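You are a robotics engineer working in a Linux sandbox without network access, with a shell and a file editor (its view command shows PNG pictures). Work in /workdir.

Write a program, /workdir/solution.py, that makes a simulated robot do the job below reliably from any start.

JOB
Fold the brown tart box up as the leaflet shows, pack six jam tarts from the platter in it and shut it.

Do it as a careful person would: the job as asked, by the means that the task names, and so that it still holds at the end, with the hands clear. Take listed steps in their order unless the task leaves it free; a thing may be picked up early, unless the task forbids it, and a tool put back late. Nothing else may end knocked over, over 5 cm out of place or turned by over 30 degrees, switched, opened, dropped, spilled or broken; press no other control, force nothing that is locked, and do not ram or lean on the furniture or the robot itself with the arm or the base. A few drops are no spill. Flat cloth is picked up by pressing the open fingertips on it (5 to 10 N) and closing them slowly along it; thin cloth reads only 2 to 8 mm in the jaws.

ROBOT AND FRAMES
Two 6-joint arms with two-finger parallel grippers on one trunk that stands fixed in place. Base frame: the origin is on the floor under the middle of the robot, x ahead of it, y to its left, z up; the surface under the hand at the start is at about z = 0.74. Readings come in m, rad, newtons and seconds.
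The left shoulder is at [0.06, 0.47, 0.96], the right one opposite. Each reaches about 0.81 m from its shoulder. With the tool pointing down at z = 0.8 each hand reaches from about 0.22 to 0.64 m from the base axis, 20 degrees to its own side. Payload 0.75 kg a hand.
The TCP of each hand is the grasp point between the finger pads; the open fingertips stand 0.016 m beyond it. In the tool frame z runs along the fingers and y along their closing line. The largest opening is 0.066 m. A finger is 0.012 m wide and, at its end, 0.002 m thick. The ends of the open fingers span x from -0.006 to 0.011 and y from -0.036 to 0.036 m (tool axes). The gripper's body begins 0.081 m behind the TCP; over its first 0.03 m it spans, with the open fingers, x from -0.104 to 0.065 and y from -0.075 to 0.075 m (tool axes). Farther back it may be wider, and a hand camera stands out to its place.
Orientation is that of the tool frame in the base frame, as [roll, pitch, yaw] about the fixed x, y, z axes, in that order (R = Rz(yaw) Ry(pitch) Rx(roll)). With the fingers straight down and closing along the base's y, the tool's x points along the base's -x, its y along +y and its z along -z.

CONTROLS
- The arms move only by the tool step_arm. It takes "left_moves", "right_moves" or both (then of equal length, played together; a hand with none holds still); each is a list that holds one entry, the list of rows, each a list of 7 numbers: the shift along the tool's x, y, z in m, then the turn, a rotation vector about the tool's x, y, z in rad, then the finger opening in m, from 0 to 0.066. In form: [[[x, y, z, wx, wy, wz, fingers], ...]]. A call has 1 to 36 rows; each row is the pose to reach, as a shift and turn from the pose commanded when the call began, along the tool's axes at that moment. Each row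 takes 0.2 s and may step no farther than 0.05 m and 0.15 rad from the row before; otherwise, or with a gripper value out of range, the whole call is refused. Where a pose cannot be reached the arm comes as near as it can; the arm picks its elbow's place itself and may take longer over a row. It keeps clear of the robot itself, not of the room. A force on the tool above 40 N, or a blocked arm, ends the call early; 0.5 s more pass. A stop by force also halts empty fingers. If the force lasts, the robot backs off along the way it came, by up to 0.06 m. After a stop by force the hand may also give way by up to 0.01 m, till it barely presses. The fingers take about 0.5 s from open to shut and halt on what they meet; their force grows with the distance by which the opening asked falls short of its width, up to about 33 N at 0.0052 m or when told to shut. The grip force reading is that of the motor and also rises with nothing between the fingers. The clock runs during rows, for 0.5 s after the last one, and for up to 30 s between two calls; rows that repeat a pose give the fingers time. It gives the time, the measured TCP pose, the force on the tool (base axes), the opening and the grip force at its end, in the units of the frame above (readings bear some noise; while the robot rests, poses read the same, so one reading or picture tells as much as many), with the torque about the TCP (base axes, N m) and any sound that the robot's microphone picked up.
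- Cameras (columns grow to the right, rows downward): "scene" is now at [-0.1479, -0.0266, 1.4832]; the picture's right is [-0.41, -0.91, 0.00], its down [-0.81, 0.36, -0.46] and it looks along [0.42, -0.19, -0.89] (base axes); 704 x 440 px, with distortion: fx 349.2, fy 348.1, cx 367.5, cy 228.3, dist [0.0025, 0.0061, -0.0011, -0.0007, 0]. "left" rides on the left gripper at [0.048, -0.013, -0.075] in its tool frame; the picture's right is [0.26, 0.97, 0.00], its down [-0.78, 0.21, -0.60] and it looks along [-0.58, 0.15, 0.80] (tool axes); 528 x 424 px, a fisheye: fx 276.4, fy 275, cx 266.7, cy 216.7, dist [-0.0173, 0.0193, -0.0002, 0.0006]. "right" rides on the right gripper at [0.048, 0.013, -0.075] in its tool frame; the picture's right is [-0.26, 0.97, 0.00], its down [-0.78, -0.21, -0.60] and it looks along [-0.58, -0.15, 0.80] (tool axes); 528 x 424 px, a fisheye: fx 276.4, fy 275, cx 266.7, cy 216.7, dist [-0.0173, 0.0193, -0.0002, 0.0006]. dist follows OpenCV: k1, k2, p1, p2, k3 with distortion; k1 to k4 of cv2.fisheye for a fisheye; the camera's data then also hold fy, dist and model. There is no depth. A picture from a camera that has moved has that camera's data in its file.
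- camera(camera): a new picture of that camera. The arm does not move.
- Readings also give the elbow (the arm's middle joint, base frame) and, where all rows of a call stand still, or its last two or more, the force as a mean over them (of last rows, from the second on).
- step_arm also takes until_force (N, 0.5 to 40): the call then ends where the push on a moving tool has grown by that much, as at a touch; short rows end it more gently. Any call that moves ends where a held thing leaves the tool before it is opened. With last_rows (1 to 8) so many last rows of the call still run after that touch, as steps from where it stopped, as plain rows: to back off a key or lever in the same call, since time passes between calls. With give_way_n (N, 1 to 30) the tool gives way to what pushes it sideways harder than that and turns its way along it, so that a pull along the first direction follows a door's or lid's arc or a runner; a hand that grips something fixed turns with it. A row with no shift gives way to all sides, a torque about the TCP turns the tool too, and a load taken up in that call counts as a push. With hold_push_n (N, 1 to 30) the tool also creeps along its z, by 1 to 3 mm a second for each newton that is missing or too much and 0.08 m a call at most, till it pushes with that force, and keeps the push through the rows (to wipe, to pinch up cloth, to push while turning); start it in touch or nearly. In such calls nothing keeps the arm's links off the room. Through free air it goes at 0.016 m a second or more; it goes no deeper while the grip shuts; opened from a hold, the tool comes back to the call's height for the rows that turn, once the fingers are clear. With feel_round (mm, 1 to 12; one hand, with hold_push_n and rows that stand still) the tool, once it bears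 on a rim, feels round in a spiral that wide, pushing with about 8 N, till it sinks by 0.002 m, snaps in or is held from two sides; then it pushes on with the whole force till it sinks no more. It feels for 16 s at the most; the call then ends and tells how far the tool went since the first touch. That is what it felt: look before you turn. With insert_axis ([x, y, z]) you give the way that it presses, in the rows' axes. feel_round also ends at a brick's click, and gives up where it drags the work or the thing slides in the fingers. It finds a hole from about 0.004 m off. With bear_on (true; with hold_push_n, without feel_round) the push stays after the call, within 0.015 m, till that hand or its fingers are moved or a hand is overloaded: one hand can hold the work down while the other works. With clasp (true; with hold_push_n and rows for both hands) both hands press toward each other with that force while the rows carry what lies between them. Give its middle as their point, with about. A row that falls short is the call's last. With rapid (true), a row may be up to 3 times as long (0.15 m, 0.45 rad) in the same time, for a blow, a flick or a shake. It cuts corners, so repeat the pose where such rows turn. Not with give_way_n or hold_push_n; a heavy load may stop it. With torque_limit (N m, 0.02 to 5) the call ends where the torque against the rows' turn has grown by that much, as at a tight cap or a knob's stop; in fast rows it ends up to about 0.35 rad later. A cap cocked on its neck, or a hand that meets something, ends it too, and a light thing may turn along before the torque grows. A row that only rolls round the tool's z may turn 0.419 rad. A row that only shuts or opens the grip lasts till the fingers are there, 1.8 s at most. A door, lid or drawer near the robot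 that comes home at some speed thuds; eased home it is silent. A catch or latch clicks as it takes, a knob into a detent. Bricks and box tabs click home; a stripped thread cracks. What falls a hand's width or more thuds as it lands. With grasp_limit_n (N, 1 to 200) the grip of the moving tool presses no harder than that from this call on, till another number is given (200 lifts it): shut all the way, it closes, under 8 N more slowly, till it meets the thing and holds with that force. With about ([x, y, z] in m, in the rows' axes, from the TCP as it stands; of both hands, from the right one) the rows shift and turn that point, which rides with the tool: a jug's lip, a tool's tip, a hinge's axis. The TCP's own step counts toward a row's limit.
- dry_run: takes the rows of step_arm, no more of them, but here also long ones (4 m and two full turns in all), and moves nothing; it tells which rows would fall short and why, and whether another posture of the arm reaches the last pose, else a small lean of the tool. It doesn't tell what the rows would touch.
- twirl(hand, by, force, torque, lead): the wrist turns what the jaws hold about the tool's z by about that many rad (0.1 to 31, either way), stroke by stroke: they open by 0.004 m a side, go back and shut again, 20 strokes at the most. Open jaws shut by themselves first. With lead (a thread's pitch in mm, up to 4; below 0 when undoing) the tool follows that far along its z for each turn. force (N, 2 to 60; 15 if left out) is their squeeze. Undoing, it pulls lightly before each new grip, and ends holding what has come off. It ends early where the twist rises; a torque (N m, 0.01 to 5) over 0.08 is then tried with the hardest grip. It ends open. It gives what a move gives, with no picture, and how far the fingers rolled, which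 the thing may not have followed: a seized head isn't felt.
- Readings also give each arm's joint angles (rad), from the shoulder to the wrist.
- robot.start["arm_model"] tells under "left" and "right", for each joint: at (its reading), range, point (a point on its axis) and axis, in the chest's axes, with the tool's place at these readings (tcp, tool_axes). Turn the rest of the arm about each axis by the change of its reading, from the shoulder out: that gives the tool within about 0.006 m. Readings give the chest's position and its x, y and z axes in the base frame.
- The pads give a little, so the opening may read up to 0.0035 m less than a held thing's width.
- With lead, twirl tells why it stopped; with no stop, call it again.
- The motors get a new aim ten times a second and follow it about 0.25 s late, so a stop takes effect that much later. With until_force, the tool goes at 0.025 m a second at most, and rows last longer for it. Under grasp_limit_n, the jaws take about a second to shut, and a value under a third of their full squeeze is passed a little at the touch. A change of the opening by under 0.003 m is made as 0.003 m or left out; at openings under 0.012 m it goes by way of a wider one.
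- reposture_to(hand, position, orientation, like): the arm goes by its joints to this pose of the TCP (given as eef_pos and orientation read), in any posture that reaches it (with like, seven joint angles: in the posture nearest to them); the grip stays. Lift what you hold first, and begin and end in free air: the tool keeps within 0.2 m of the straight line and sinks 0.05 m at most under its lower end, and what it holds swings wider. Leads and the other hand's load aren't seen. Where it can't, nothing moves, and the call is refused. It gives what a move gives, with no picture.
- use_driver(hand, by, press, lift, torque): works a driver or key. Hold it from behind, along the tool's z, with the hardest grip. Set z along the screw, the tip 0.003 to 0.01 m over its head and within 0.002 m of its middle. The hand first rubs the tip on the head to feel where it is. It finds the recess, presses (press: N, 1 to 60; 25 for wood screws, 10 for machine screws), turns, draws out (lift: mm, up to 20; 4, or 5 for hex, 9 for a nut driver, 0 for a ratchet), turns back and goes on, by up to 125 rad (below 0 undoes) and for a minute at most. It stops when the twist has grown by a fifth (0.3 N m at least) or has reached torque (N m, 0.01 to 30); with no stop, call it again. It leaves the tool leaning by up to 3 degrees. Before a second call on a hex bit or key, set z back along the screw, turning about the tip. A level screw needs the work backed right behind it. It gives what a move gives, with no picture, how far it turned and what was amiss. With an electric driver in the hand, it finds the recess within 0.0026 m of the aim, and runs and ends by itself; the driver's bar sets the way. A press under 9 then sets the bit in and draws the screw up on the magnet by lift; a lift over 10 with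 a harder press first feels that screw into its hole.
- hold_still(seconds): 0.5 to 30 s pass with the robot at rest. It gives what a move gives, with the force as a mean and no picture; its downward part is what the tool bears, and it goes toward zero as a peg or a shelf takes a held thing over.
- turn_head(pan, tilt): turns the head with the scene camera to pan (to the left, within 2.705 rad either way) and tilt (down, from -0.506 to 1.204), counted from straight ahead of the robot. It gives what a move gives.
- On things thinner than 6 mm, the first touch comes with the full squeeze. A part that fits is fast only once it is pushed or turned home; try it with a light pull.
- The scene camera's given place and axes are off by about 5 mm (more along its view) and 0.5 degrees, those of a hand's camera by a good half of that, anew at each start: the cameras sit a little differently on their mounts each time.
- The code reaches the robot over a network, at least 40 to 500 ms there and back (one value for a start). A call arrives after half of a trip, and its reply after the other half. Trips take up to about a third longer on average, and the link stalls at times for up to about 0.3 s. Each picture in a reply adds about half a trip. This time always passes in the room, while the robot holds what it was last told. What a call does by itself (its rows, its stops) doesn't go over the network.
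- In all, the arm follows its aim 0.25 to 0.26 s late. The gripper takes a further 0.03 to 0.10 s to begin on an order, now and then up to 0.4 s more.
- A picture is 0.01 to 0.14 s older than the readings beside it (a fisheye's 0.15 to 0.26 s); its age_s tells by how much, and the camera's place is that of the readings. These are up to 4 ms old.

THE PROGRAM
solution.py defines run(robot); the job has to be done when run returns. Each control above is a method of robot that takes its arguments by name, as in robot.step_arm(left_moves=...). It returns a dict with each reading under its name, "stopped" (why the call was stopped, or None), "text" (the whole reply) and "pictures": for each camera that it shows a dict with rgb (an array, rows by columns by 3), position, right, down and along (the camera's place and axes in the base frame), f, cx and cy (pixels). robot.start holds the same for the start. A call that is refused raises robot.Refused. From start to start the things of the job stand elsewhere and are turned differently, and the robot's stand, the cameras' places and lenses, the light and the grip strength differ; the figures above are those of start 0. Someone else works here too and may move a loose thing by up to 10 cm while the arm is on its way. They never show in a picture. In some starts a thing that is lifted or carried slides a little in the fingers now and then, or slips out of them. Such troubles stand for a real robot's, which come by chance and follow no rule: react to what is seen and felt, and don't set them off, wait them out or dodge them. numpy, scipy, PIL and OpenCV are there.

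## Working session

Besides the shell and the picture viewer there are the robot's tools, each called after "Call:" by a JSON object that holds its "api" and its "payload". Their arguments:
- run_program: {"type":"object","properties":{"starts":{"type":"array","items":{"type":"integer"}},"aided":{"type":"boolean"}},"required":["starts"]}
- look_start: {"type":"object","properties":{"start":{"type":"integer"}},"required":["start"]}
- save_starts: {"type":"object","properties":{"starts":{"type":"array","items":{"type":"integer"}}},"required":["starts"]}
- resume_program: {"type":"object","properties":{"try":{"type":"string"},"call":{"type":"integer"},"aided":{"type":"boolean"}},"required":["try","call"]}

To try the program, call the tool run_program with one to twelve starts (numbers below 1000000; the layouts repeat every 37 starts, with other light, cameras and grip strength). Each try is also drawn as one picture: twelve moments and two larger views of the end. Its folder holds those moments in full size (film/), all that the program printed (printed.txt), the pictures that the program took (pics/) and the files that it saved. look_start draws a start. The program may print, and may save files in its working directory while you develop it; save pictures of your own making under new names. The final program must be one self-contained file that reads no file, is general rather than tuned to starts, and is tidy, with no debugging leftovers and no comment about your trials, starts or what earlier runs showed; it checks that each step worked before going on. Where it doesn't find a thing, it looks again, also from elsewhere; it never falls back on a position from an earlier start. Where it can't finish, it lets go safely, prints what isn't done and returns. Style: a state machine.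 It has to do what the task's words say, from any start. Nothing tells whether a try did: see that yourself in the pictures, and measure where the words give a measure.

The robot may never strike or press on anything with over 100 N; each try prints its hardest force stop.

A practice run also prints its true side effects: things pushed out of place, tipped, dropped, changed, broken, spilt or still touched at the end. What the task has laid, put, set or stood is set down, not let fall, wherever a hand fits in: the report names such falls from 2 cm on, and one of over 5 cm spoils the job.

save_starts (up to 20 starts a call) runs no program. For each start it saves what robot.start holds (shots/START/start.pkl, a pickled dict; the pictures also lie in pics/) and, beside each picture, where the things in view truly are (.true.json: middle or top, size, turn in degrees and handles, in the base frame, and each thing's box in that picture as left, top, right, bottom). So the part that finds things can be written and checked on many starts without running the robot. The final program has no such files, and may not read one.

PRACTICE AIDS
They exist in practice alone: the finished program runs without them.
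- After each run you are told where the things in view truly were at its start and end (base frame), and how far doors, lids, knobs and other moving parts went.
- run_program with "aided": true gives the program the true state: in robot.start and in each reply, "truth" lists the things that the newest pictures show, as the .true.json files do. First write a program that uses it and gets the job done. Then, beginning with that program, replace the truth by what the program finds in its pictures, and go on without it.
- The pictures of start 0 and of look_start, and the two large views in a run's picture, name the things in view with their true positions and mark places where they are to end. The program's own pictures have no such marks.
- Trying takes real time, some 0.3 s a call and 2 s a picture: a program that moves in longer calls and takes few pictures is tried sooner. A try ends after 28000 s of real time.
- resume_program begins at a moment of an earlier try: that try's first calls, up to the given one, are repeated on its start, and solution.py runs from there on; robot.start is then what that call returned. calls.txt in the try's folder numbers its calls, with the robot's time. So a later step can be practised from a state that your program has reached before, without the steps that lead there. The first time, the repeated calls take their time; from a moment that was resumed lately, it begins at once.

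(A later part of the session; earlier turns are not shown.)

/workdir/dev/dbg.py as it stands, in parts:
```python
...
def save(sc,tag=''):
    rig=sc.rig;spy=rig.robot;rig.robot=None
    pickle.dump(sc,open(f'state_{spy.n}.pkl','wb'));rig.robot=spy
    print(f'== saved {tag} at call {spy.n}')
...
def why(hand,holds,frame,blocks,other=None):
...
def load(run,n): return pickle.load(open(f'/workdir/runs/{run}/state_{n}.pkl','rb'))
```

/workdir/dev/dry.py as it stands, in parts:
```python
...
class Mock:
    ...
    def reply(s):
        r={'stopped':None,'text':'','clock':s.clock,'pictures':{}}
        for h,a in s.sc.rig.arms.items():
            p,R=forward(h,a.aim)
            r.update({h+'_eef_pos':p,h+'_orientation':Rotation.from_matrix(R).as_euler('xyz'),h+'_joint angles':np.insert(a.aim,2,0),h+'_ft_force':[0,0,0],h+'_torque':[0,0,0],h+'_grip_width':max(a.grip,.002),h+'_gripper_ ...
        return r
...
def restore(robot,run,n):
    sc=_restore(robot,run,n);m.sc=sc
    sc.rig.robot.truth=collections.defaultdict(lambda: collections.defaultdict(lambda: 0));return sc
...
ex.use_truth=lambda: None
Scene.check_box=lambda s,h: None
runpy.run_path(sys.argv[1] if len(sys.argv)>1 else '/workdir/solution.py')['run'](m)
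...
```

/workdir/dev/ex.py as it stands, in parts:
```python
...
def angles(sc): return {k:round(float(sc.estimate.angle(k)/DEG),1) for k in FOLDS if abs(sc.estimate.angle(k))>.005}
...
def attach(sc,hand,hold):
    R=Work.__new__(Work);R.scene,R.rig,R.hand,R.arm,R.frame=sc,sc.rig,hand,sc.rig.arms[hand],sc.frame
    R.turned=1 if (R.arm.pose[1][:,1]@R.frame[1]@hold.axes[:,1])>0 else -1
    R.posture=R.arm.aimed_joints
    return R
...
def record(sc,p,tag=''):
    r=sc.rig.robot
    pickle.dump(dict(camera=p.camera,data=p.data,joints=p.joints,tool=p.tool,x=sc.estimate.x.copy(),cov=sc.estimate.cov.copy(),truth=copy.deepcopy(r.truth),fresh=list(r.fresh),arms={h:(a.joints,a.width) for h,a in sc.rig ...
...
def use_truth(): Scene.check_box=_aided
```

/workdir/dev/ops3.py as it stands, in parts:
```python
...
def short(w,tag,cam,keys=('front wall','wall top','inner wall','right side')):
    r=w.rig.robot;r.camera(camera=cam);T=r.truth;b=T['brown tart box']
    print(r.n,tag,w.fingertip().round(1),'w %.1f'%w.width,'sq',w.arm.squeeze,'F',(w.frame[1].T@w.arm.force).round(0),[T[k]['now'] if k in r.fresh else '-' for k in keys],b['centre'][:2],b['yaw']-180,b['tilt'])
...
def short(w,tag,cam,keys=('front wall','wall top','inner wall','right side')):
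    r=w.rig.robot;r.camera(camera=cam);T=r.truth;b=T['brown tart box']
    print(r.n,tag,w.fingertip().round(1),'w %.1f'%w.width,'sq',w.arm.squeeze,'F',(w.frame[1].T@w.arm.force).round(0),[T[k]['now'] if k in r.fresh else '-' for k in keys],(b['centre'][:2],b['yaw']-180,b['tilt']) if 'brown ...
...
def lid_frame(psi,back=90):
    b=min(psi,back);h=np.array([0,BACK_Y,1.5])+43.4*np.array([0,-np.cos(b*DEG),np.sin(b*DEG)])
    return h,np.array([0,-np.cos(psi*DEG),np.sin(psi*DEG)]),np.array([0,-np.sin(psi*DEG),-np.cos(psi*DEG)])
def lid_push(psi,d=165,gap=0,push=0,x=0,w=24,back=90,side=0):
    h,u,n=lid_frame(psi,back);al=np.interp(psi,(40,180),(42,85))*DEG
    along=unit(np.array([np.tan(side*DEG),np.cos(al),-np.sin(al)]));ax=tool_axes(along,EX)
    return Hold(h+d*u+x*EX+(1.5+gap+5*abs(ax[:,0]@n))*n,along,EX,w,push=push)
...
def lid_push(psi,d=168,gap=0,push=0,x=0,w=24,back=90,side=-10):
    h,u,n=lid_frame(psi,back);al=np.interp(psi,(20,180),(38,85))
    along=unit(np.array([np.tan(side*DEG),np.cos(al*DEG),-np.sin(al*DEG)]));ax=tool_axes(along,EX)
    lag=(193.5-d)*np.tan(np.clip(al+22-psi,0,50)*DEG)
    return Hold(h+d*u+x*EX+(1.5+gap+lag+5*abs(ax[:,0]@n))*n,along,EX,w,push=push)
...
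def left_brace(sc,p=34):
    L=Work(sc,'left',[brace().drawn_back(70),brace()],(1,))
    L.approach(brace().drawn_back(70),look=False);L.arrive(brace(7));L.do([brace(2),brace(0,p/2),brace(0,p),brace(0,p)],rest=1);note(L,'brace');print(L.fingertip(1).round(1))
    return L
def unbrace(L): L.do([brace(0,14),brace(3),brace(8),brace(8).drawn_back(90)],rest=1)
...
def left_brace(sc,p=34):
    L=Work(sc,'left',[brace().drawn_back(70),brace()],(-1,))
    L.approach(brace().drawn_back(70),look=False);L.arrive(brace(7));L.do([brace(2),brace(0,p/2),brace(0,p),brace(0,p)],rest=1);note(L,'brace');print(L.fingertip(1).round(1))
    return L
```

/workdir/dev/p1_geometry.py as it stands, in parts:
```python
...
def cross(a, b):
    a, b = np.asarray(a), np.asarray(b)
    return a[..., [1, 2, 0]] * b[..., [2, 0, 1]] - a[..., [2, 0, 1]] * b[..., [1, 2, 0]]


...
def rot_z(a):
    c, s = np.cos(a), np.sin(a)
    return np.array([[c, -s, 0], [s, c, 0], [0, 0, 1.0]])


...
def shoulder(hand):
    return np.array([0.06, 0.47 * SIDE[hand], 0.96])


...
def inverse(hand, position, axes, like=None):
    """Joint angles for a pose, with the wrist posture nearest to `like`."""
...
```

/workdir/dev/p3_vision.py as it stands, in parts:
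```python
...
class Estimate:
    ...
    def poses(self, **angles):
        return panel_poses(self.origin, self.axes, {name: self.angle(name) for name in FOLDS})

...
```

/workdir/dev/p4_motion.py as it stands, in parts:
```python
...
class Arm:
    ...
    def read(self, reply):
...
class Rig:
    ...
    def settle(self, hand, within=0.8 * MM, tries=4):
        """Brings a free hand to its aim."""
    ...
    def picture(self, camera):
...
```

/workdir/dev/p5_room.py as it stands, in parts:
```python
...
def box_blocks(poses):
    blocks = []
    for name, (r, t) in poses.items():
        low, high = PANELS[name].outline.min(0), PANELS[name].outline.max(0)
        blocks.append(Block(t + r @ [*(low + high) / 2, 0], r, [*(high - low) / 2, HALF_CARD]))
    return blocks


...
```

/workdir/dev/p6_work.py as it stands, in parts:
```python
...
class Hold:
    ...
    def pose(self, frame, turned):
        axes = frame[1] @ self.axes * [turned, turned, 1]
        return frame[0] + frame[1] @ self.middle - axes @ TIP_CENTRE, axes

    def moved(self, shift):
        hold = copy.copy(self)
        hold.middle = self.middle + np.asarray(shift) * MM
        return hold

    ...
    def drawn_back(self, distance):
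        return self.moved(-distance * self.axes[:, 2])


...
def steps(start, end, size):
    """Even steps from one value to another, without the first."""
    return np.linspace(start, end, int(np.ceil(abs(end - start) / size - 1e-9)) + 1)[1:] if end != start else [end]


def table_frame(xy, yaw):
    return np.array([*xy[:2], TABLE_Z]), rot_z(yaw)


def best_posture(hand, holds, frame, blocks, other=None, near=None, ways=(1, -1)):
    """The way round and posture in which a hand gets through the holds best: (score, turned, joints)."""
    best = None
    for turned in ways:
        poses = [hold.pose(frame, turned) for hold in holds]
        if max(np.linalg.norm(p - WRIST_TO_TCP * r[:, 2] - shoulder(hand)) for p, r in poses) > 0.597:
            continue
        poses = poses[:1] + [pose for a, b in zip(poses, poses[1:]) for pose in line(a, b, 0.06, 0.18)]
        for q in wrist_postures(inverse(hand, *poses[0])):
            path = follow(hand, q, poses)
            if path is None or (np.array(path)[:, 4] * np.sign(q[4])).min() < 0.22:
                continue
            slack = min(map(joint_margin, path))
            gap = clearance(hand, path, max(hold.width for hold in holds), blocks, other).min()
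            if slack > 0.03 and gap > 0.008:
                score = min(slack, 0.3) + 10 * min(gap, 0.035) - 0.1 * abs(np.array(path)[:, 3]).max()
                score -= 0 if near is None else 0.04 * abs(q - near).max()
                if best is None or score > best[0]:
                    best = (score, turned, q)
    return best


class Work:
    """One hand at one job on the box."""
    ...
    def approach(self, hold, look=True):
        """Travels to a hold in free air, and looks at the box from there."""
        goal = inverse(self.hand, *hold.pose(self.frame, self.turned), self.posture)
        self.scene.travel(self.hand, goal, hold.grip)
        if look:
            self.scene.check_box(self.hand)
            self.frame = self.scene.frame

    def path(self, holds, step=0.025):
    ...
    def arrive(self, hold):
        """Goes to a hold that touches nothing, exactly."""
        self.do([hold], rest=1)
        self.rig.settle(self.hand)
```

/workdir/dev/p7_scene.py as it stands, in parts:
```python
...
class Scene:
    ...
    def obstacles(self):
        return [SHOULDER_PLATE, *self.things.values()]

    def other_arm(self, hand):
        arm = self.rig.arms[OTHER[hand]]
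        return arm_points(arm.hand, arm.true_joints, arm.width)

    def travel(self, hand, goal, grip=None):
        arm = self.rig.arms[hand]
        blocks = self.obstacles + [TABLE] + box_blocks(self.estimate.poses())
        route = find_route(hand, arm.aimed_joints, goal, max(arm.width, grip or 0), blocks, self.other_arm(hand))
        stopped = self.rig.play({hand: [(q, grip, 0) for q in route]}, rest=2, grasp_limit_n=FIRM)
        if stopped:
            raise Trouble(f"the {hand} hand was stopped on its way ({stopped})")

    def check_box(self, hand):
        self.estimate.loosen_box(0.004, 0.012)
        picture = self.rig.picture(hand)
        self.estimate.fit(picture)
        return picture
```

Call:
{"api": "resume_program", "payload": {"try": "130_start3", "call": 456, "aided": true}}

```text
start 3: the program crashed; ended at 720 s after 16 calls; force stops 1, the hardest at 48 N; side effects: tart box roll is still touched; tart box lid is still touched; picture: runs/131_start3/film.png
truly, at the start (base frame, m): brown tart box middle [0.439, -0.214, 0.742], turned 173.0 degrees; jam tart middle [0.573, 0.11, 0.761], turned 18.0 degrees; brown tart box inside top [0.438, -0.215, 0.743], turned 173.0 degrees; jam tart middle [0.577, 0.196, 0.761], turned 42.0 degrees; jam tart middle [0.566, 0.018, 0.761], turned 32.0 degrees; jam tart middle [0.491, 0.204, 0.761], turned 78.0 degrees; jam tart middle [0.486, 0.11, 0.761], turned 1.0 degrees; jam tart middle [0.483, 0.027, 0.761], turned 43.0 degrees; brown tart box front wall middle [0.454, -0.091, 0.742], turned to -0.1 degrees (shut 90.0, open 0.0); brown tart box right front ear middle [0.338, -0.074, 0.742], turned to 0.0 degrees (shut 90.0, open 0.0); brown tart box wall top middle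 [0.458, -0.067, 0.742], turned to -0.0 degrees (shut 90.0, open 0.0); brown tart box right side middle [0.321, -0.198, 0.742], turned to 0.0 degrees (shut 90.0, open 0.0); brown tart box inner wall middle [0.461, -0.042, 0.742], turned to -0.0 degrees (shut 90.0, open 0.0); brown tart box left front ear middle [0.572, -0.104, 0.742], turned to 0.0 degrees (shut 90.0, open 0.0); brown tart box left side middle [0.556, -0.229, 0.742], turned to 0.0 degrees (shut 90.0, open 0.0); platter middle [0.529, 0.111, 0.745], turned -3.0 degrees
truly, at the end (base frame, m): brown tart box middle [0.408, -0.2, 0.769], turned 174.0 degrees; jam tart middle [0.574, 0.114, 0.761], turned 17.0 degrees; brown tart box inside top [0.408, -0.201, 0.77], turned 174.0 degrees; jam tart middle [0.565, 0.023, 0.761], turned 31.0 degrees; jam tart middle [0.493, 0.209, 0.761], turned 77.0 degrees; jam tart middle [0.487, 0.116, 0.761], turned 1.0 degrees; jam tart middle [0.483, 0.033, 0.761], turned 43.0 degrees; brown tart box wall top middle [0.419, -0.094, 0.784], turned to 81.2 degrees (shut 90.0, open 0.0); brown tart box front wall middle [0.419, -0.097, 0.762], turned to 89.5 degrees (shut 90.0, open 0.0); brown tart box inner wall middle [0.418, -0.103, 0.765], turned to 97.7 degrees (shut 90.0, open 0.0); brown tart box left lid wing middle [0.507, -0.202, 0.873], turned to 69.5 degrees (shut 90.0, open 0.0); brown tart box lid flap middle [0.417, -0.112, 0.917], turned to 95.1 degrees (shut 90.0, open 0.0); brown tart box lid middle [0.408, -0.202, 0.885], turned to 43.6 degrees (shut 90.0, open 0.0); brown tart box left side middle [0.505, -0.204, 0.789], turned to 88.5 degrees (shut 90.0, open 0.0); brown tart box right side middle [0.313, -0.185, 0.789], turned to 89.3 degrees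 (shut 90.0, open 0.0); brown tart box right lid wing middle [0.318, -0.182, 0.872], turned to 92.3 degrees (shut 90.0, open 0.0)
truly, parts that move: brown tart box front wall turns from 90 (shut) to 0 (open) degrees: -0.1 at the start, -0.1 to 90.6 on the way, 89.5 at the end; brown tart box right front ear turns from 90 (shut) to 0 (open) degrees: 0 at the start, 0 to 0 on the way, 0 at the end; brown tart box wall top turns from 90 (shut) to 0 (open) degrees: -0 at the start, -0 to 90.8 on the way, 81.2 at the end; brown tart box right side turns from 90 (shut) to 0 (open) degrees: 0 at the start, 0 to 89.4 on the way, 89.3 at the end; brown tart box inner wall turns from 90 (shut) to 0 (open) degrees: -0 at the start, -0 to 97.7 on the way, 97.7 at the end; brown tart box left front ear turns from 90 (shut) to 0 (open) degrees: 0 at the start, 0 to 90.3 on the way, 89.5 at the end; brown tart box left side turns from 90 (shut) to 0 (open) degrees: 0 at the start, 0 to 89.4 on the way, 88.5 at the end; brown tart box right back ear turns from 90 (shut) to 0 (open) degrees: 89.9 at the start, 89.9 to 89.9 on the way, 89.9 at the end
463 in [  78.8 -315.1   25.9] w 65.8 sq 0.2 F [ 0. -1. -1.] ['-', -1.0, 53.5, 92.3, 94.5] ([0.406, -0.201], -6.0, 0)
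465 90 [  78.  -100.3  205.7] w 65.8 sq 0.3 F [-3. -1. -0.] ['-', 8.1, 53.5, '-', 94.5] ([0.406, -0.201], -6.0, 0)
467 118 [ 66.  -23.8 184.4] w 66.0 sq 0.5 F [ 3. -1.  2.] ['-', 25.3, 75.2, '-', 94.5] ([0.404, -0.202], -8.0, 1)
469 132 [ 66.7  10.8 160.9] w 66.0 sq 0.6 F [-1. -3.  1.] ['-', 40.0, 73.7, '-', 94.5] ([0.403, -0.202], -8.0, 3)
471 148 [ 70.8  38.6 157.2] w 66.0 sq 0.6 F [-10. -15.  26.] ['-', 44.1, 70.3, '-', 94.5] ([0.405, -0.201], -7.0, 9)
   ! 472 step_arm ['stopped in row 4 (right hand): the force on the tool passed its limit at 48 N (the readings are from after the stop); the commanded pose is now the measured one']
Traceback (most recent call last):
  File "solution.py", line 13, in run
    w.do([V(p) for p in steps(last,m,4)],rest=1);short(w,'%d'%m,'right',LK);last=m
    ~~~~^^^^^^^^^^^^^^^^^^^^^^^^^^^^^^^^^^^^^^^^
  File "/workdir/dev/p6_work.py", line 140, in do
    raise Trouble(f"the {self.hand} hand was stopped ({stopped})")
lib.Trouble: the right hand was stopped (stopped in row 4 (right hand): the force on the tool passed its limit at 48 N (the readings are from after the stop); the commanded pose is now the measured one)
```

```bash
cd /workdir; ls runs/131_start3/pics | tail; cat dev/mont.py
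```

```text
516_scene.json
516_scene.png
518_right.json
518_right.png
520_right.json
520_right.png
522_right.json
522_right.png
524_right.json
524_right.png
import sys,glob
from PIL import Image, ImageDraw
def mont(files,cols=3,scale=1.0,out='/tmp/m.png'):
    ims=[Image.open(f).convert('RGB') for f in files]
    w=int(max(i.width for i in ims)*scale);h=int(max(i.height for i in ims)*scale)
    W=Image.new('RGB',(w*cols,h*((len(ims)+cols-1)//cols)))
    for k,(i,f) in enumerate(zip(ims,files)):
        i=i.resize((int(i.width*scale),int(i.height*scale)),Image.LANCZOS); ImageDraw.Draw(i).text((3,3),f.split('/')[-1],fill=(255,255,0))
        W.paste(i,(w*(k%cols),h*(k//cols)))
    W.save(out)
if __name__=='__main__':
    mont(sys.argv[3:],int(sys.argv[1]),float(sys.argv[2]))
```

```bash
cd /workdir; python dev/mont.py 3 0.9 runs/131_start3/pics/{518,520,522,524}_right.png $(ls runs/131_start3/film/* | tail -2)
```

```text
(no output)
```

View /tmp/m.png

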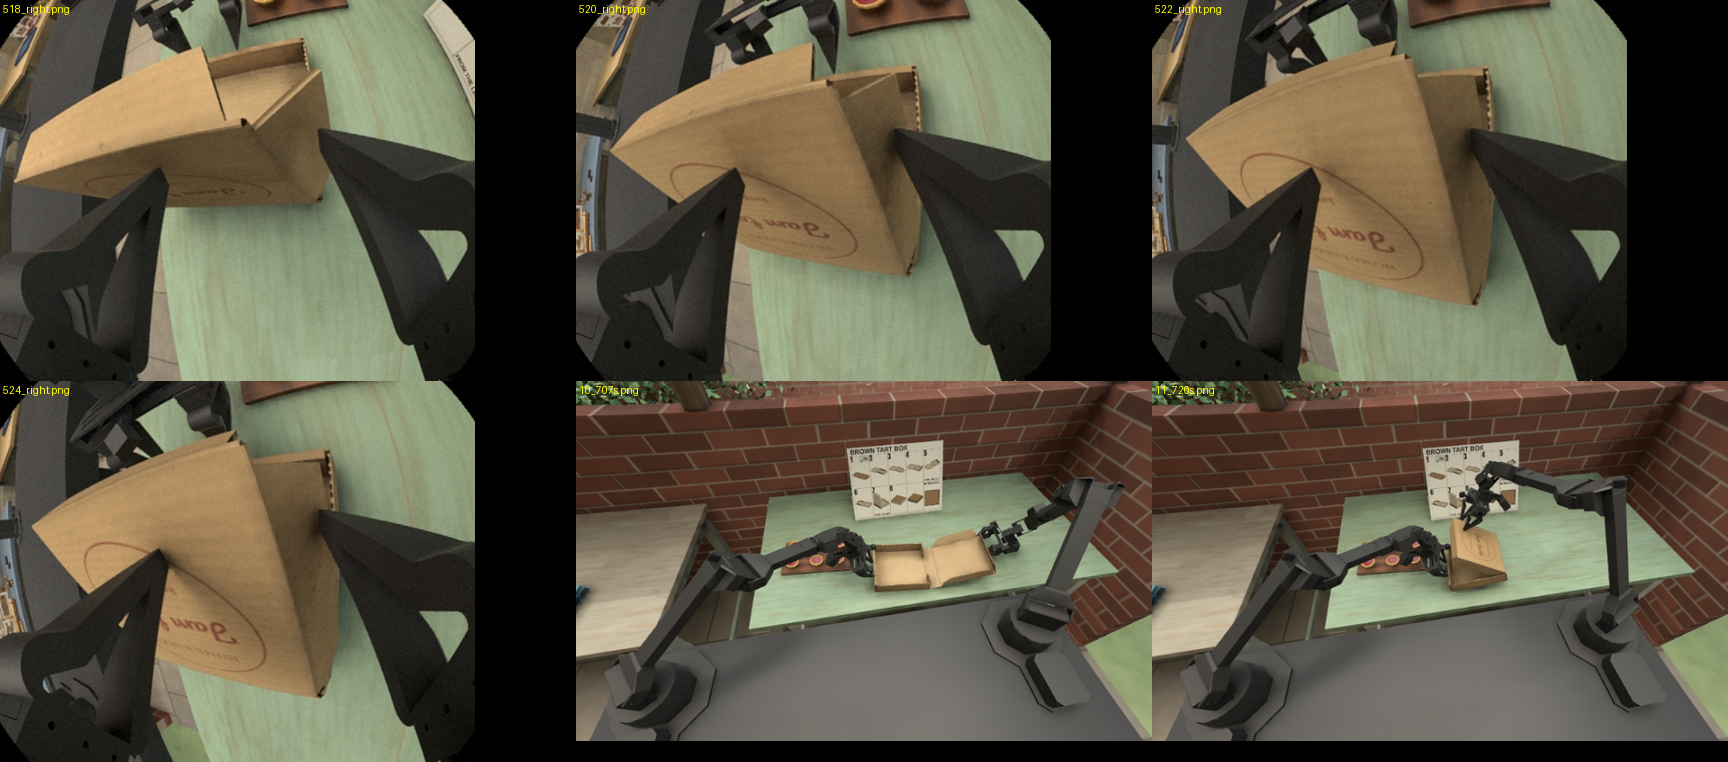

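```bash
cd /workdir
cat > dev/ops4.py <<'E'
from ops3 import *
BASE=table_frame((0,0),0)
class Disc:
    def __init__(s,centre,r=.025,h=.0105): s.centre,s.r,s.h=np.asarray(centre,float),r,h
    def distance(s,p):
        d=p-s.centre;b=np.stack([np.hypot(d[...,0],d[...,1])-s.r,abs(d[...,2])-s.h],-1)
        return np.linalg.norm(np.maximum(b,0),axis=-1)+np.minimum(b.max(-1),0)
def tart_hold(spot,heading,lean,width,grip=None):
    out=rot_z(heading)@EX;along=-(np.cos(lean*DEG)*EZ+np.sin(lean*DEG)*out)
    return Hold(np.asarray(spot,float)+12.5*EZ+7*along,along,cross(EZ,out),width,grip=grip)
def carry(a,b,ha,hb,lean):
    A,B=np.r_[a[:2],56],np.r_[b[:2],56]
    T=lambda s,h,w,g=None: tart_hold(s,h,lean,w,g)
    return [T(a+[0,0,70],ha,66),T(a,ha,66),T(a,ha,50,0),T(A,ha,50,0),T(B,hb,50,0),T(b+[0,0,1],hb,50,0),T(b+[0,0,1],hb,60),T(b+[0,0,70],hb,60)]
def plan_carry(sc,hand,a,b,discs):
    blocks=sc.obstacles[:1]+box_blocks(sc.estimate.poses())[1:]+discs
    to=lambda p: np.arctan2(*(shoulder(hand)[:2]-p[:2]*MM)[::-1])
    best=None;yaw=sc.estimate.yaw+SIDE[hand]*np.pi/2
    for lean in (0,12,22,30,36):
        for ha in (to(a),yaw):
          for hb in (yaw,to(b),(yaw+to(b))/2):
            H=carry(a,b,ha,hb,lean);s=best_posture(hand,H,BASE,blocks,sc.other_arm(hand))
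            if s and (best is None or s[0]>best[0][0]): best=(s,H,lean)
        if best: return best
def move_tart(sc,hand,a,b,discs,squeeze=4):
    p=plan_carry(sc,hand,a,b,discs)
    if p is None: print('no way',hand,a,b);return False
    (_,turned,q),H,lean=p;w=attach(sc,hand,H[0]);w.frame,w.turned,w.posture=BASE,turned,q
    w.approach(H[0],look=False);w.rig.settle(hand);pic=w.rig.picture(hand);record(sc,pic)
    w.do([H[1].moved([0,0,25]),H[1]],rest=1);w.do([H[2]]*6,squeeze,rest=1);t='lean %d w %.1f sq %.1f'%(lean,w.width,w.arm.squeeze)
    ok=w.do(H[3:5],squeeze,rest=1,step=.035);t+=' | %s w %.1f'%(ok,w.width);pic=w.rig.picture(hand);record(sc,pic)
    w.do([H[5].moved([0,0,12]),H[5]],squeeze,rest=1);w.do([H[6]]*3+[H[7]],rest=1)
    print(w.rig.robot.n,'%.0fs'%w.rig.reply['clock'],hand,t);return True
def slot(sc,x,y): o,R=sc.frame;return np.r_[(o+R@np.array([x,y,0])*MM)[:2]/MM,3]
E
cat > solution.py <<'E'
import sys;sys.path.insert(0,'/workdir/dev')
from ops4 import *
def run(robot):
    sc=restore(robot,'128_start3',460);r=sc.rig.robot;e=sc.estimate;use_truth()
    sc.travel('left',HOME['left']);sc.travel('right',HOME['right']);sc.check_box('right')
    T=[np.array([*(np.array(p)+GAUGE)/MM,10]) for p in [(.483,.030),(.566,.020),(.487,.113),(.574,.112),(.492,.207),(.578,.198)]]
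    S=[slot(sc,x,y) for y in (-55,-1,53) for x in (38,-38)]
    def D(skip): return [Disc([*t[:2]*MM,TABLE_Z+(t[2]+10.5)*MM]) for i,t in enumerate(T) if i!=skip]
    relay=T[0].copy()
    for i in range(6):
        if i:
            if move_tart(sc,'left',T[i],relay,D(i)): T[i]=relay
            sc.travel('left',inverse('left',np.array([.38,.33,.92]),DOWN,sc.rig.arms['left'].aimed_joints))
        if move_tart(sc,'right',T[i],S[i],D(i)): T[i]=S[i]
    sc.travel('right',HOME['right']);sc.check_box('right');print(np.round(S));save(sc)
E
python dev/dry.py | tail -30
```

```text
no way right [482.  37.  10.] [ 437.04 -247.67    3.  ]Traceback (most recent call last):
  File "/workdir/dev/dry.py", line 23, in <module>
    runpy.run_path(sys.argv[1] if len(sys.argv)>1 else '/workdir/solution.py')['run'](m)
    ~~~~~~~~~~~~~~~~~~~~~~~~~~~~~~~~~~~~~~~~~~~~~~~~~~~~~~~~~~~~~~~~~~~~~~~~~~~~~~~~~^^^
  File "/workdir/solution.py", line 12, in run
    if move_tart(sc,'left',T[i],relay,D(i)): T[i]=relay
       ~~~~~~~~~^^^^^^^^^^^^^^^^^^^^^^^^^^^
  File "/workdir/dev/ops4.py", line 29, in move_tart
    w.approach(H[0],look=False);w.rig.settle(hand);pic=w.rig.picture(hand);record(sc,pic)
                                                       ~~~~~~~~~~~~~^^^^^^
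  File "/workdir/dev/p4_motion.py", line 198, in picture
    data = self.robot.camera(camera=camera)["pictures"][camera]
           ~~~~~~~~~~~~~~~~~~~~~~~~~~~~~~~~~~~~~~~~~~~~^^^^^^^^
KeyError: 'left'
```

```bash
cd /workdir; sed -i 's/^Scene.check_box=lambda s,h: None/Scene.check_box=lambda s,h: None\nRig.picture=lambda s,c: None\nex.record=lambda *a: None/' dev/dry.py
cat > /tmp/a.py <<'E'
from ops4 import *
sc=load('128_start3',460)
a=np.array([482,37,10.]);b=slot(sc,38,-55);hand='right'
to=lambda p: np.arctan2(*(shoulder(hand)[:2]-p[:2]*MM)[::-1])
yaw=sc.estimate.yaw-np.pi/2
B=box_blocks(sc.estimate.poses())
print(NAMES[1:],angles(sc))
np.set_printoptions(linewidth=200,precision=2,suppress=True)
for lean in (22,30):
    why(hand,carry(a,b,to(a),yaw,lean),BASE,B[1:])
E
cd dev; python - < /tmp/a.py
```

```text
['front', 'top', 'inner', 'back', 'lid', 'flap', 'far side', 'far front ear', 'far back ear', 'far wing', 'near side', 'near front ear', 'near back ear', 'near wing'] {'front': 89.3, 'top': 90.7, 'inner': 88.3, 'back': 20.0, 'lid': -0.4, 'flap': 65.5, 'far side': 89.3, 'far front ear': 66.7, 'far back ear': 88.1, 'far wing': 93.0, 'near side': 89.1, 'near front ear': 63.3, 'near back ear': 89.9, 'near wing': 90.7}
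right 1 reach 0.581 q4 0.59..1.01 margin [ 2.17  0.14  0.47  2.4   1.18 -0.09] gaps [ 15.61  14.16  16.96  36.09  26.79 105.37   5.03  16.77   4.6   28.78  60.08  30.63  30.75  67.37] 
right 1 reach 0.581 q4 -1.01..-0.59 margin [ 2.17  0.14  0.47 -0.09  0.82  1.42] gaps [ 15.61  14.16  16.96  36.09  26.79 105.37   5.03  16.77   4.6   28.78  60.08  30.63  30.75  67.37] 
right -1 reach 0.589 q4 0.59..1.06 margin [2.17 0.1  0.37 2.42 1.13 1.45] gaps [ 15.61  14.13  16.85  38.88  48.88 175.84   7.22  16.78  11.79  31.28  71.92  58.45  32.52  68.09] 
right -1 reach 0.589 q4 -1.06..-0.59 margin [ 2.17  0.1   0.37 -0.09  0.77 -1.69] gaps [ 15.61  14.13  16.85  38.88  48.88 175.84   7.22  16.78  11.79  31.28  71.92  58.45  32.52  68.09] 
right 1 reach 0.554 q4 0.48..0.72 margin [ 2.17  0.23  0.73  2.11  1.47 -0.09] gaps [ 8.7   7.34  8.97 31.8   4.78 92.89  4.51 16.54 -0.74 22.53 47.1   9.88 30.09 60.37] 
right 1 reach 0.554 q4 -0.72..-0.48 margin [ 2.17  0.23  0.73 -0.09  1.11  1.1 ] gaps [ 8.7   7.34  8.97 31.8   4.78 92.89  4.51 16.54 -0.74 22.53 47.1   9.88 30.09 60.37] 
right -1 reach 0.561 q4 0.50..0.76 margin [2.17 0.21 0.67 2.12 1.43 1.13] gaps [ 15.41  14.05  17.12  36.8   35.14 154.46   4.38  16.54   5.28  27.47  69.59  57.37  29.18  60.97] 
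right -1 reach 0.561 q4 -0.76..-0.50 margin [ 2.17  0.21  0.67 -0.09  1.07 -2.01] gaps [ 15.41  14.05  17.12  36.8   35.14 154.46   4.38  16.54   5.28  27.47  69.59  57.37  29.18  60.97] 
```

```bash
cd /workdir; python - <<'E'
import re
p='dev/p6_work.py';s=open(p).read()
s=s.replace("def best_posture(hand, holds, frame, blocks, other=None, near=None, ways=(1, -1)):","def best_posture(hand, holds, frame, blocks, other=None, near=None, ways=(1, -1), least=0.008):")
s=s.replace("if slack > 0.03 and gap > 0.008:","if slack > 0.03 and gap > least:")
open(p,'w').write(s)
p='dev/ops4.py';s=open(p).read()
s=s.replace("sc.other_arm(hand))","sc.other_arm(hand),least=.004)")
open(p,'w').write(s)
E
sed -i 's/for x in (38,-38)/for x in (37,-37)/' solution.py; time python dev/dry.py | tail -30
```

```text
468 21s right lean 22 w 2.0 sq 0.0 | True w 2.0
474 34s left lean 30 w 2.0 sq 0.0 | True w 2.0
481 50s right lean 22 w 2.0 sq 0.0 | True w 2.0
487 62s left lean 12 w 2.0 sq 0.0 | True w 2.0
494 78s right lean 22 w 2.0 sq 0.0 | True w 2.0
500 91s left lean 12 w 2.0 sq 0.0 | True w 2.0
507 107s right lean 22 w 2.0 sq 0.0 | True w 2.0
513 119s left lean 12 w 2.0 sq 0.0 | True w 2.0
520 134s right lean 22 w 2.0 sq 0.0 | True w 2.0
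526 147s left lean 12 w 2.0 sq 0.0 | True w 2.0
533 162s right lean 22 w 2.0 sq 0.0 | True w 2.0
[[ 436. -248.    3.]
 [ 362. -240.    3.]
 [ 442. -194.    3.]
 [ 368. -186.    3.]
 [ 447. -140.    3.]
 [ 374. -132.    3.]]
== saved  at call 534
DRY OK, 165 s
real	0m2.214s
user	0m2.346s
sys	0m0.054s
```

Call:
{"api": "resume_program", "payload": {"try": "128_start3", "call": 460, "aided": true}}

```text
start 3: the program ran to its end; ended at 938 s after 134 calls; force stops 0; side effects: none; picture: runs/132_start3/film.png
truly, at the start (base frame, m): brown tart box middle [0.439, -0.214, 0.742], turned 173.0 degrees; jam tart middle [0.573, 0.11, 0.761], turned 18.0 degrees; brown tart box inside top [0.438, -0.215, 0.743], turned 173.0 degrees; jam tart middle [0.577, 0.196, 0.761], turned 42.0 degrees; jam tart middle [0.566, 0.018, 0.761], turned 32.0 degrees; jam tart middle [0.491, 0.204, 0.761], turned 78.0 degrees; jam tart middle [0.486, 0.11, 0.761], turned 1.0 degrees; jam tart middle [0.483, 0.027, 0.761], turned 43.0 degrees; brown tart box front wall middle [0.454, -0.091, 0.742], turned to -0.1 degrees (shut 90.0, open 0.0); brown tart box right front ear middle [0.338, -0.074, 0.742], turned to 0.0 degrees (shut 90.0, open 0.0); brown tart box wall top middle [0.458, -0.067, 0.742], turned to -0.0 degrees (shut 90.0, open 0.0); brown tart box right side middle [0.321, -0.198, 0.742], turned to 0.0 degrees (shut 90.0, open 0.0); brown tart box inner wall middle [0.461, -0.042, 0.742], turned to -0.0 degrees (shut 90.0, open 0.0); brown tart box left front ear middle [0.572, -0.104, 0.742], turned to 0.0 degrees (shut 90.0, open 0.0); brown tart box left side middle [0.556, -0.229, 0.742], turned to 0.0 degrees (shut 90.0, open 0.0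); platter middle [0.529, 0.111, 0.745], turned -3.0 degrees
truly, at the end (base frame, m): brown tart box middle [0.406, -0.196, 0.741], turned 174.0 degrees; jam tart middle [0.435, -0.253, 0.754], turned 75.0 degrees; brown tart box inside top [0.405, -0.197, 0.743], turned 174.0 degrees; jam tart middle [0.362, -0.248, 0.754], turned 73.0 degrees; jam tart middle [0.441, -0.204, 0.754], turned 2.0 degrees; jam tart middle [0.368, -0.198, 0.754], turned 40.0 degrees; jam tart middle [0.54, 0.064, 0.761], turned 68.0 degrees; jam tart middle [0.374, -0.143, 0.754], turned 19.0 degrees; brown tart box lid flap middle [0.371, -0.523, 0.83], turned to 65.5 degrees (shut 90.0, open 0.0); brown tart box right lid wing middle [0.29, -0.417, 0.801], turned to 90.7 degrees (shut 90.0, open 0.0); brown tart box lid middle [0.381, -0.429, 0.784], turned to -1.4 degrees (shut 90.0, open 0.0); brown tart box left lid wing middle [0.472, -0.436, 0.801], turned to 92.9 degrees (shut 90.0, open 0.0); platter middle [0.529, 0.116, 0.745], turned -4.0 degrees; brown tart box right back ear middle [0.323, -0.286, 0.763], turned to 89.9 degrees (shut 90.0, open 0.0); brown tart box back wall middle [0.393, -0.317, 0.748], turned to 18.7 degrees (shut 90.0, open 0.0); brown tart box left back ear middle [0.467, -0.301, 0.763], turned to 88.9 degrees (shut 90.0, open 0.0)
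truly, parts that move: brown tart box front wall turns from 90 (shut) to 0 (open) degrees: -0.1 at the start, -0.1 to 89.3 on the way, 89.3 at the end; brown tart box right front ear turns from 90 (shut) to 0 (open) degrees: 0 at the start, 0 to 89.5 on the way, 89.5 at the end; brown tart box wall top turns from 90 (shut) to 0 (open) degrees: -0 at the start, -0 to 90.8 on the way, 90.7 at the end; brown tart box right side turns from 90 (shut) to 0 (open) degrees: 0 at the start, 0 to 89.1 on the way, 89.1 at the end; brown tart box inner wall turns from 90 (shut) to 0 (open) degrees: -0 at the start, -0 to 88.3 on the way, 88.3 at the end; brown tart box left front ear turns from 90 (shut) to 0 (open) degrees: 0 at the start, 0 to 89.5 on the way, 89.5 at the end; brown tart box left side turns from 90 (shut) to 0 (open) degrees: 0 at the start, 0 to 89.3 on the way, 89.3 at the end; brown tart box lid flap turns from 90 (shut) to 0 (open) degrees: 65.6 at the start, 65.5 to 65.6 on the way, 65.5 at the end
   aided 464 flap=65.5 near wing=90.7 lid=-1.4 far wing=92.9 near back ear=89.9 back=18.7 far back ear=88.9 near side=89.1 box=[0.406, -0.196] -6.0 tilt 0
476 728s right lean 22 w 43.2 sq 2.4 | True w 43.2
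488 748s left lean 30 w 43.0 sq 3.4 | True w 43.0
501 772s right lean 22 w 40.3 sq 3.9 | True w 40.3
510 788s left lean 12 w 40.5 sq 4.2 | True w 40.5
523 811s right lean 22 w 42.3 sq 1.4 | True w 42.3
534 830s left lean 12 w 41.0 sq 3.1 | True w 43.5
547 853s right lean 22 w 43.0 sq 2.2 | True w 43.0
559 872s left lean 12 w 40.5 sq 8.4 | True w 40.3
569 895s right lean 22 w 0.0 sq 14.0 | True w 0.0
580 914s left lean 12 w 39.8 sq 3.9 | True w 40.0
591 934s right lean 22 w 40.8 sq 2.0 | True w 41.3
   aided 594 flap=65.5 near wing=90.7 lid=-1.4 far wing=92.9 near back ear=89.9 back=18.7 far back ear=88.9 box=[0.406, -0.196] -6.0 tilt 0
[[ 436. -248.    3.]
 [ 362. -240.    3.]
 [ 442. -194.    3.]
 [ 368. -186.    3.]
 [ 447. -140.    3.]
 [ 374. -132.    3.]]
== saved  at call 594
```

```bash
cd /workdir; ls runs/132_start3/pics/*.png | tail -24 | xargs -n1 basename | tr '\n' ' '; python dev/mont.py 4 0.8 $(ls runs/132_start3/pics/*.png | tail -16)
```

```text
539_right.png 543_right.png 551_left.png 556_left.png 565_right.png 569_right.png 574_left.png 579_left.png 588_right.png 592_right.png 599_left.png 604_left.png 613_right.png 617_right.png 625_left.png 629_left.png 636_right.png 640_right.png 647_left.png 651_left.png 659_right.png 663_right.png 667_scene.png 668_right.png 
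```

View /tmp/m.png

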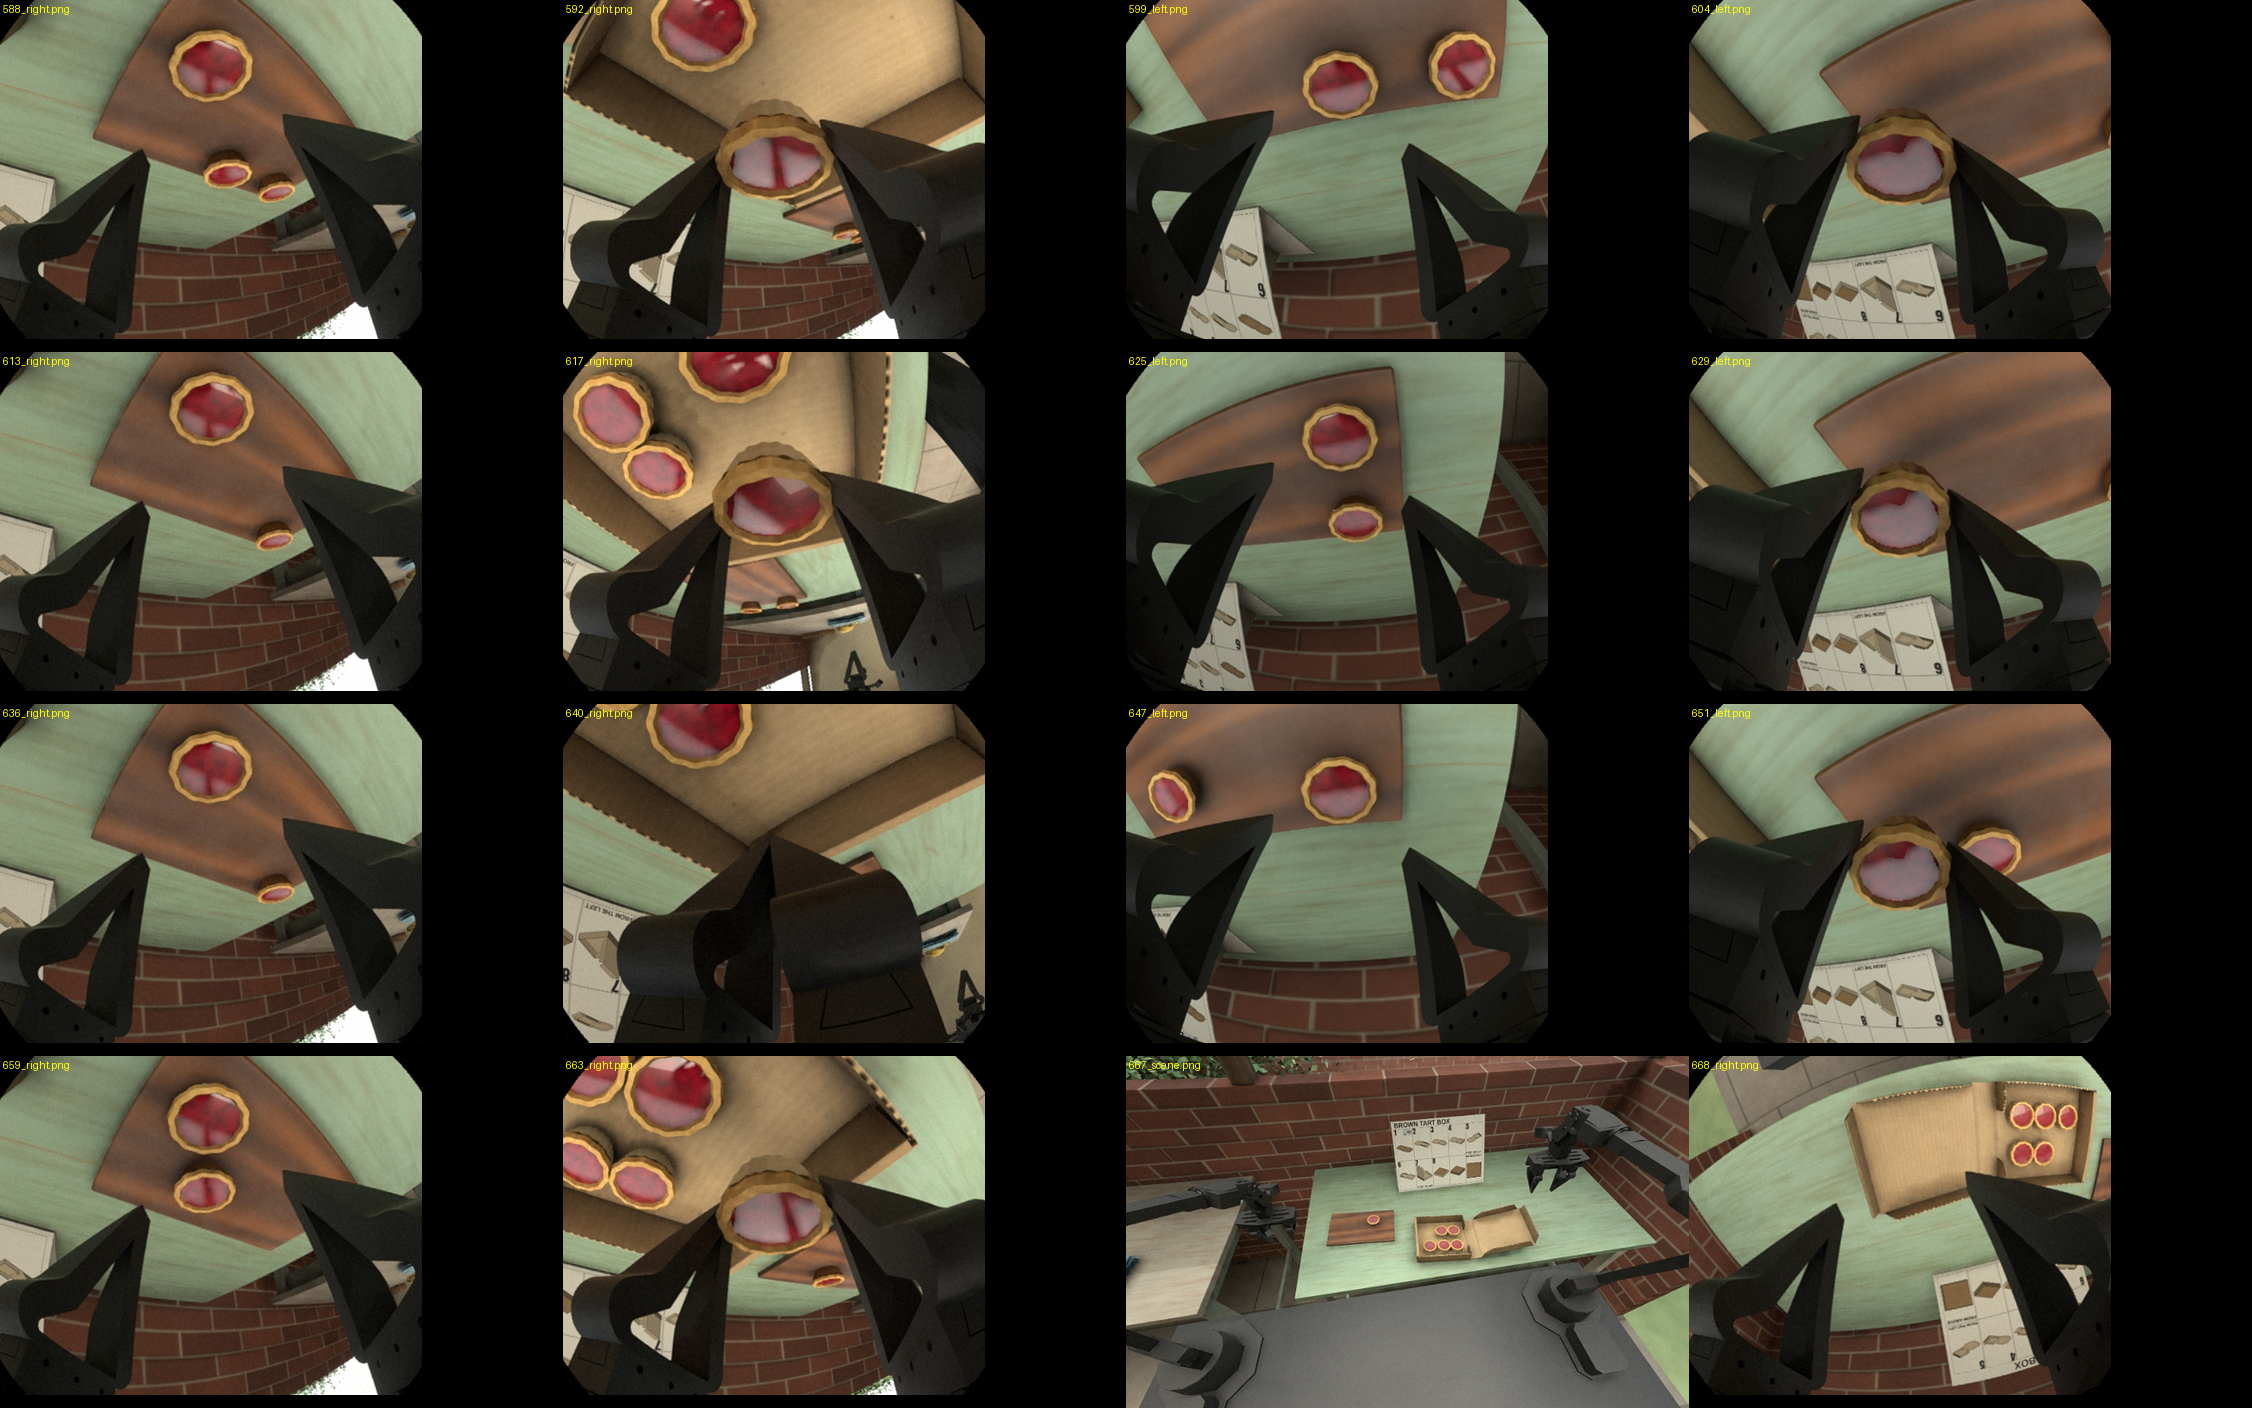

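```bash
cd /workdir; cat >> dev/ops4.py <<'E'
def flap_vee(psi,d,gap=0,push=0,x=-35,lean=20,side=12,w=44):
    h,u,n=lid_frame(psi);closing=rot(-lean*DEG*EX)@EY
    along=-(np.cos(side*DEG)*(rot(-lean*DEG*EX)@EZ)-np.sin(side*DEG)*EX)
    return Hold(h+(d-w*closing@u)*u+(1.5+gap+5*np.sin(side*DEG))*n+x*EX,along,closing,w,finger=-1,push=push)
def backstop(gap=0,x=-30,z=32,lean=25):
    return Hold((x,BACK_Y-1.5-gap-5.15*np.cos(lean*DEG),z),[0,np.sin(lean*DEG),-np.cos(lean*DEG)],EX,60)
def P(psi,gap=0): return lid_push(psi,np.interp(psi,(110,150),(168,130)),gap,x=np.interp(psi,(90,150),(0,40)))
E
cat > solution.py <<'E'
import sys;sys.path.insert(0,'/workdir/dev')
from ops4 import *
def run(robot):
    sc=restore(robot,'132_start3',594);r=sc.rig.robot;e=sc.estimate;use_truth()
    L=left_brace(sc,26)
    w=Work(sc,'right',[P(15).drawn_back(50)]+[P(p) for p in (15,50,90,120,158)])
    w.approach(P(15).drawn_back(50),look=False);w.arrive(P(15));last=15
    for m in (90,158):
        w.do([P(p) for p in steps(last,m,5)],rest=1);short(w,'%d'%m,'right',LK);last=m
    unbrace(L);sc.check_box('left');save(sc)
    up=flap_vee(158,216,8).moved([0,15,25])
    L=Work(sc,'left',[up,flap_vee(158,216),flap_vee(167,183),flap_vee(180,214)])
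    L.approach(up,look=False);L.arrive(flap_vee(158,216,8));L.do([flap_vee(p,214) for p in (158,162,166)],rest=1);short(L,'caught','left',LK)
    w.do([P(158,15),P(158).moved([0,-40,50])],rest=1)
    w=Work(sc,'right',[backstop(15).drawn_back(60),backstop()])
    w.approach(backstop(15).drawn_back(60),look=False);w.arrive(backstop(8));w.do([backstop(0)],rest=1);short(w,'stop','right',LK);save(sc)
    for d in (196,188,183):
        L.do([flap_vee(167,d)],rest=1,step=.005);short(L,'push %d'%d,'left',LK)
    L.do([flap_vee(p,183) for p in (168,169,170,171,172)],rest=1);short(L,'down','left',LK)
    L.do([flap_vee(172,214)],rest=1,step=.008);short(L,'out','left',LK)
    L.do([flap_vee(p,214) for p in (174,176,178,180)]+[flap_vee(180,214,0,16)]*2,rest=1);short(L,'home','left',LK)
    L.do([flap_vee(180,214,3),flap_vee(180,214,3).moved([0,30,80])],rest=1);w.do([backstop(15),backstop(15).drawn_back(100)],rest=1)
    short(w,'off','scene',LK);r.hold_still(seconds=15);short(w,'later','scene',LK);short(w,'later','right',LK)
E
python dev/dry.py | tail -30
```

```text
597 7s brace in [-52.   95.9  48.2] w 64.0 sq 0 F [0. 0. 0.] 
[12.  95.9 48.2]
601 90 [  -0.  -107.4  212.9] w 24.0 sq 0 F [0. 0. 0.] ['-', '-', '-', '-', '-'] 
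603 158 [40.  18.  95.8] w 24.0 sq 0 F [0. 0. 0.] ['-', '-', '-', '-', '-'] 
== saved  at call 604Traceback (most recent call last):
  File "/workdir/dev/dry.py", line 25, in <module>
    runpy.run_path(sys.argv[1] if len(sys.argv)>1 else '/workdir/solution.py')['run'](m)
    ~~~~~~~~~~~~~~~~~~~~~~~~~~~~~~~~~~~~~~~~~~~~~~~~~~~~~~~~~~~~~~~~~~~~~~~~~~~~~~~~~^^^
  File "/workdir/solution.py", line 12, in run
    L=Work(sc,'left',[up,flap_vee(158,216),flap_vee(167,183),flap_vee(180,214)])
  File "/workdir/dev/p6_work.py", line 103, in __init__
    raise Trouble(f"the {hand} hand can't work where the box stands")
lib.Trouble: the left hand can't work where the box stands
```

```bash
cd /workdir; cat > /tmp/a.py <<'E'
from ops4 import *
sc=pickle.load(open('/tmp/state_604.pkl','rb'))
up=flap_vee(158,216,8).moved([0,15,25])
for H in ([up,flap_vee(158,216)],[flap_vee(158,216),flap_vee(167,214)],[flap_vee(167,183),flap_vee(180,214)]):
    why('left',H,sc.frame,sc.obstacles[:2],sc.other_arm('left'))
print(sc.rig.arms['right'].pose[1].round(2))
E
cd dev; python - < /tmp/a.py
```

```text
left 1 reach 0.575 q4 1.00..1.04 margin [2.01 0.31 0.53 3.01 1.15 2.09] gaps [139.62 118.48] other 24
left 1 reach 0.575 q4 -1.04..-1.00 margin [ 2.01  0.31  0.53 -0.06  0.79  0.86] gaps [139.62 118.48] other 24
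left -1 reach 0.571 q4 0.97..1.02 margin [1.99 0.33 0.58 3.01 1.17 0.87] gaps [ 96.31 118.48] other 25
left -1 reach 0.571 q4 -1.02..-0.97 margin [ 1.99  0.33  0.58 -0.06  0.81  2.07] gaps [ 96.31 118.48] other 25
left 1 reach 0.575 q4 0.92..1.00 margin [2.01 0.29 0.53 3.01 1.19 2.09] gaps [129.27  96.36] other 22
left 1 reach 0.575 q4 -1.00..-0.92 margin [ 2.01  0.29  0.53 -0.06  0.83  0.86] gaps [129.27  96.36] other 22
left -1 reach 0.571 q4 0.90..0.97 margin [1.99 0.31 0.58 3.02 1.22 0.88] gaps [76.44 96.36] other 22
left -1 reach 0.571 q4 -0.97..-0.90 margin [ 1.99  0.31  0.58 -0.06  0.86  2.07] gaps [76.44 96.36] other 22
left 1 reach 0.593 q4 0.83..1.05 margin [1.98 0.14 0.31 3.01 1.14 2.05] gaps [120.24  72.42] other 6
left 1 reach 0.593 q4 -1.05..-0.83 margin [ 1.98  0.14  0.31 -0.07  0.78  0.86] gaps [120.24  72.42] other 6
left -1 reach 0.589 q4 0.81..1.01 margin [1.97 0.17 0.37 3.01 1.18 0.87] gaps [60.49 73.86] other 7
left -1 reach 0.589 q4 -1.01..-0.81 margin [ 1.97  0.17  0.37 -0.07  0.82  2.04] gaps [60.49 73.86] other 7
[[ 0.1   0.98 -0.15]
 [ 0.97 -0.07  0.21]
 [ 0.2  -0.17 -0.97]]
```

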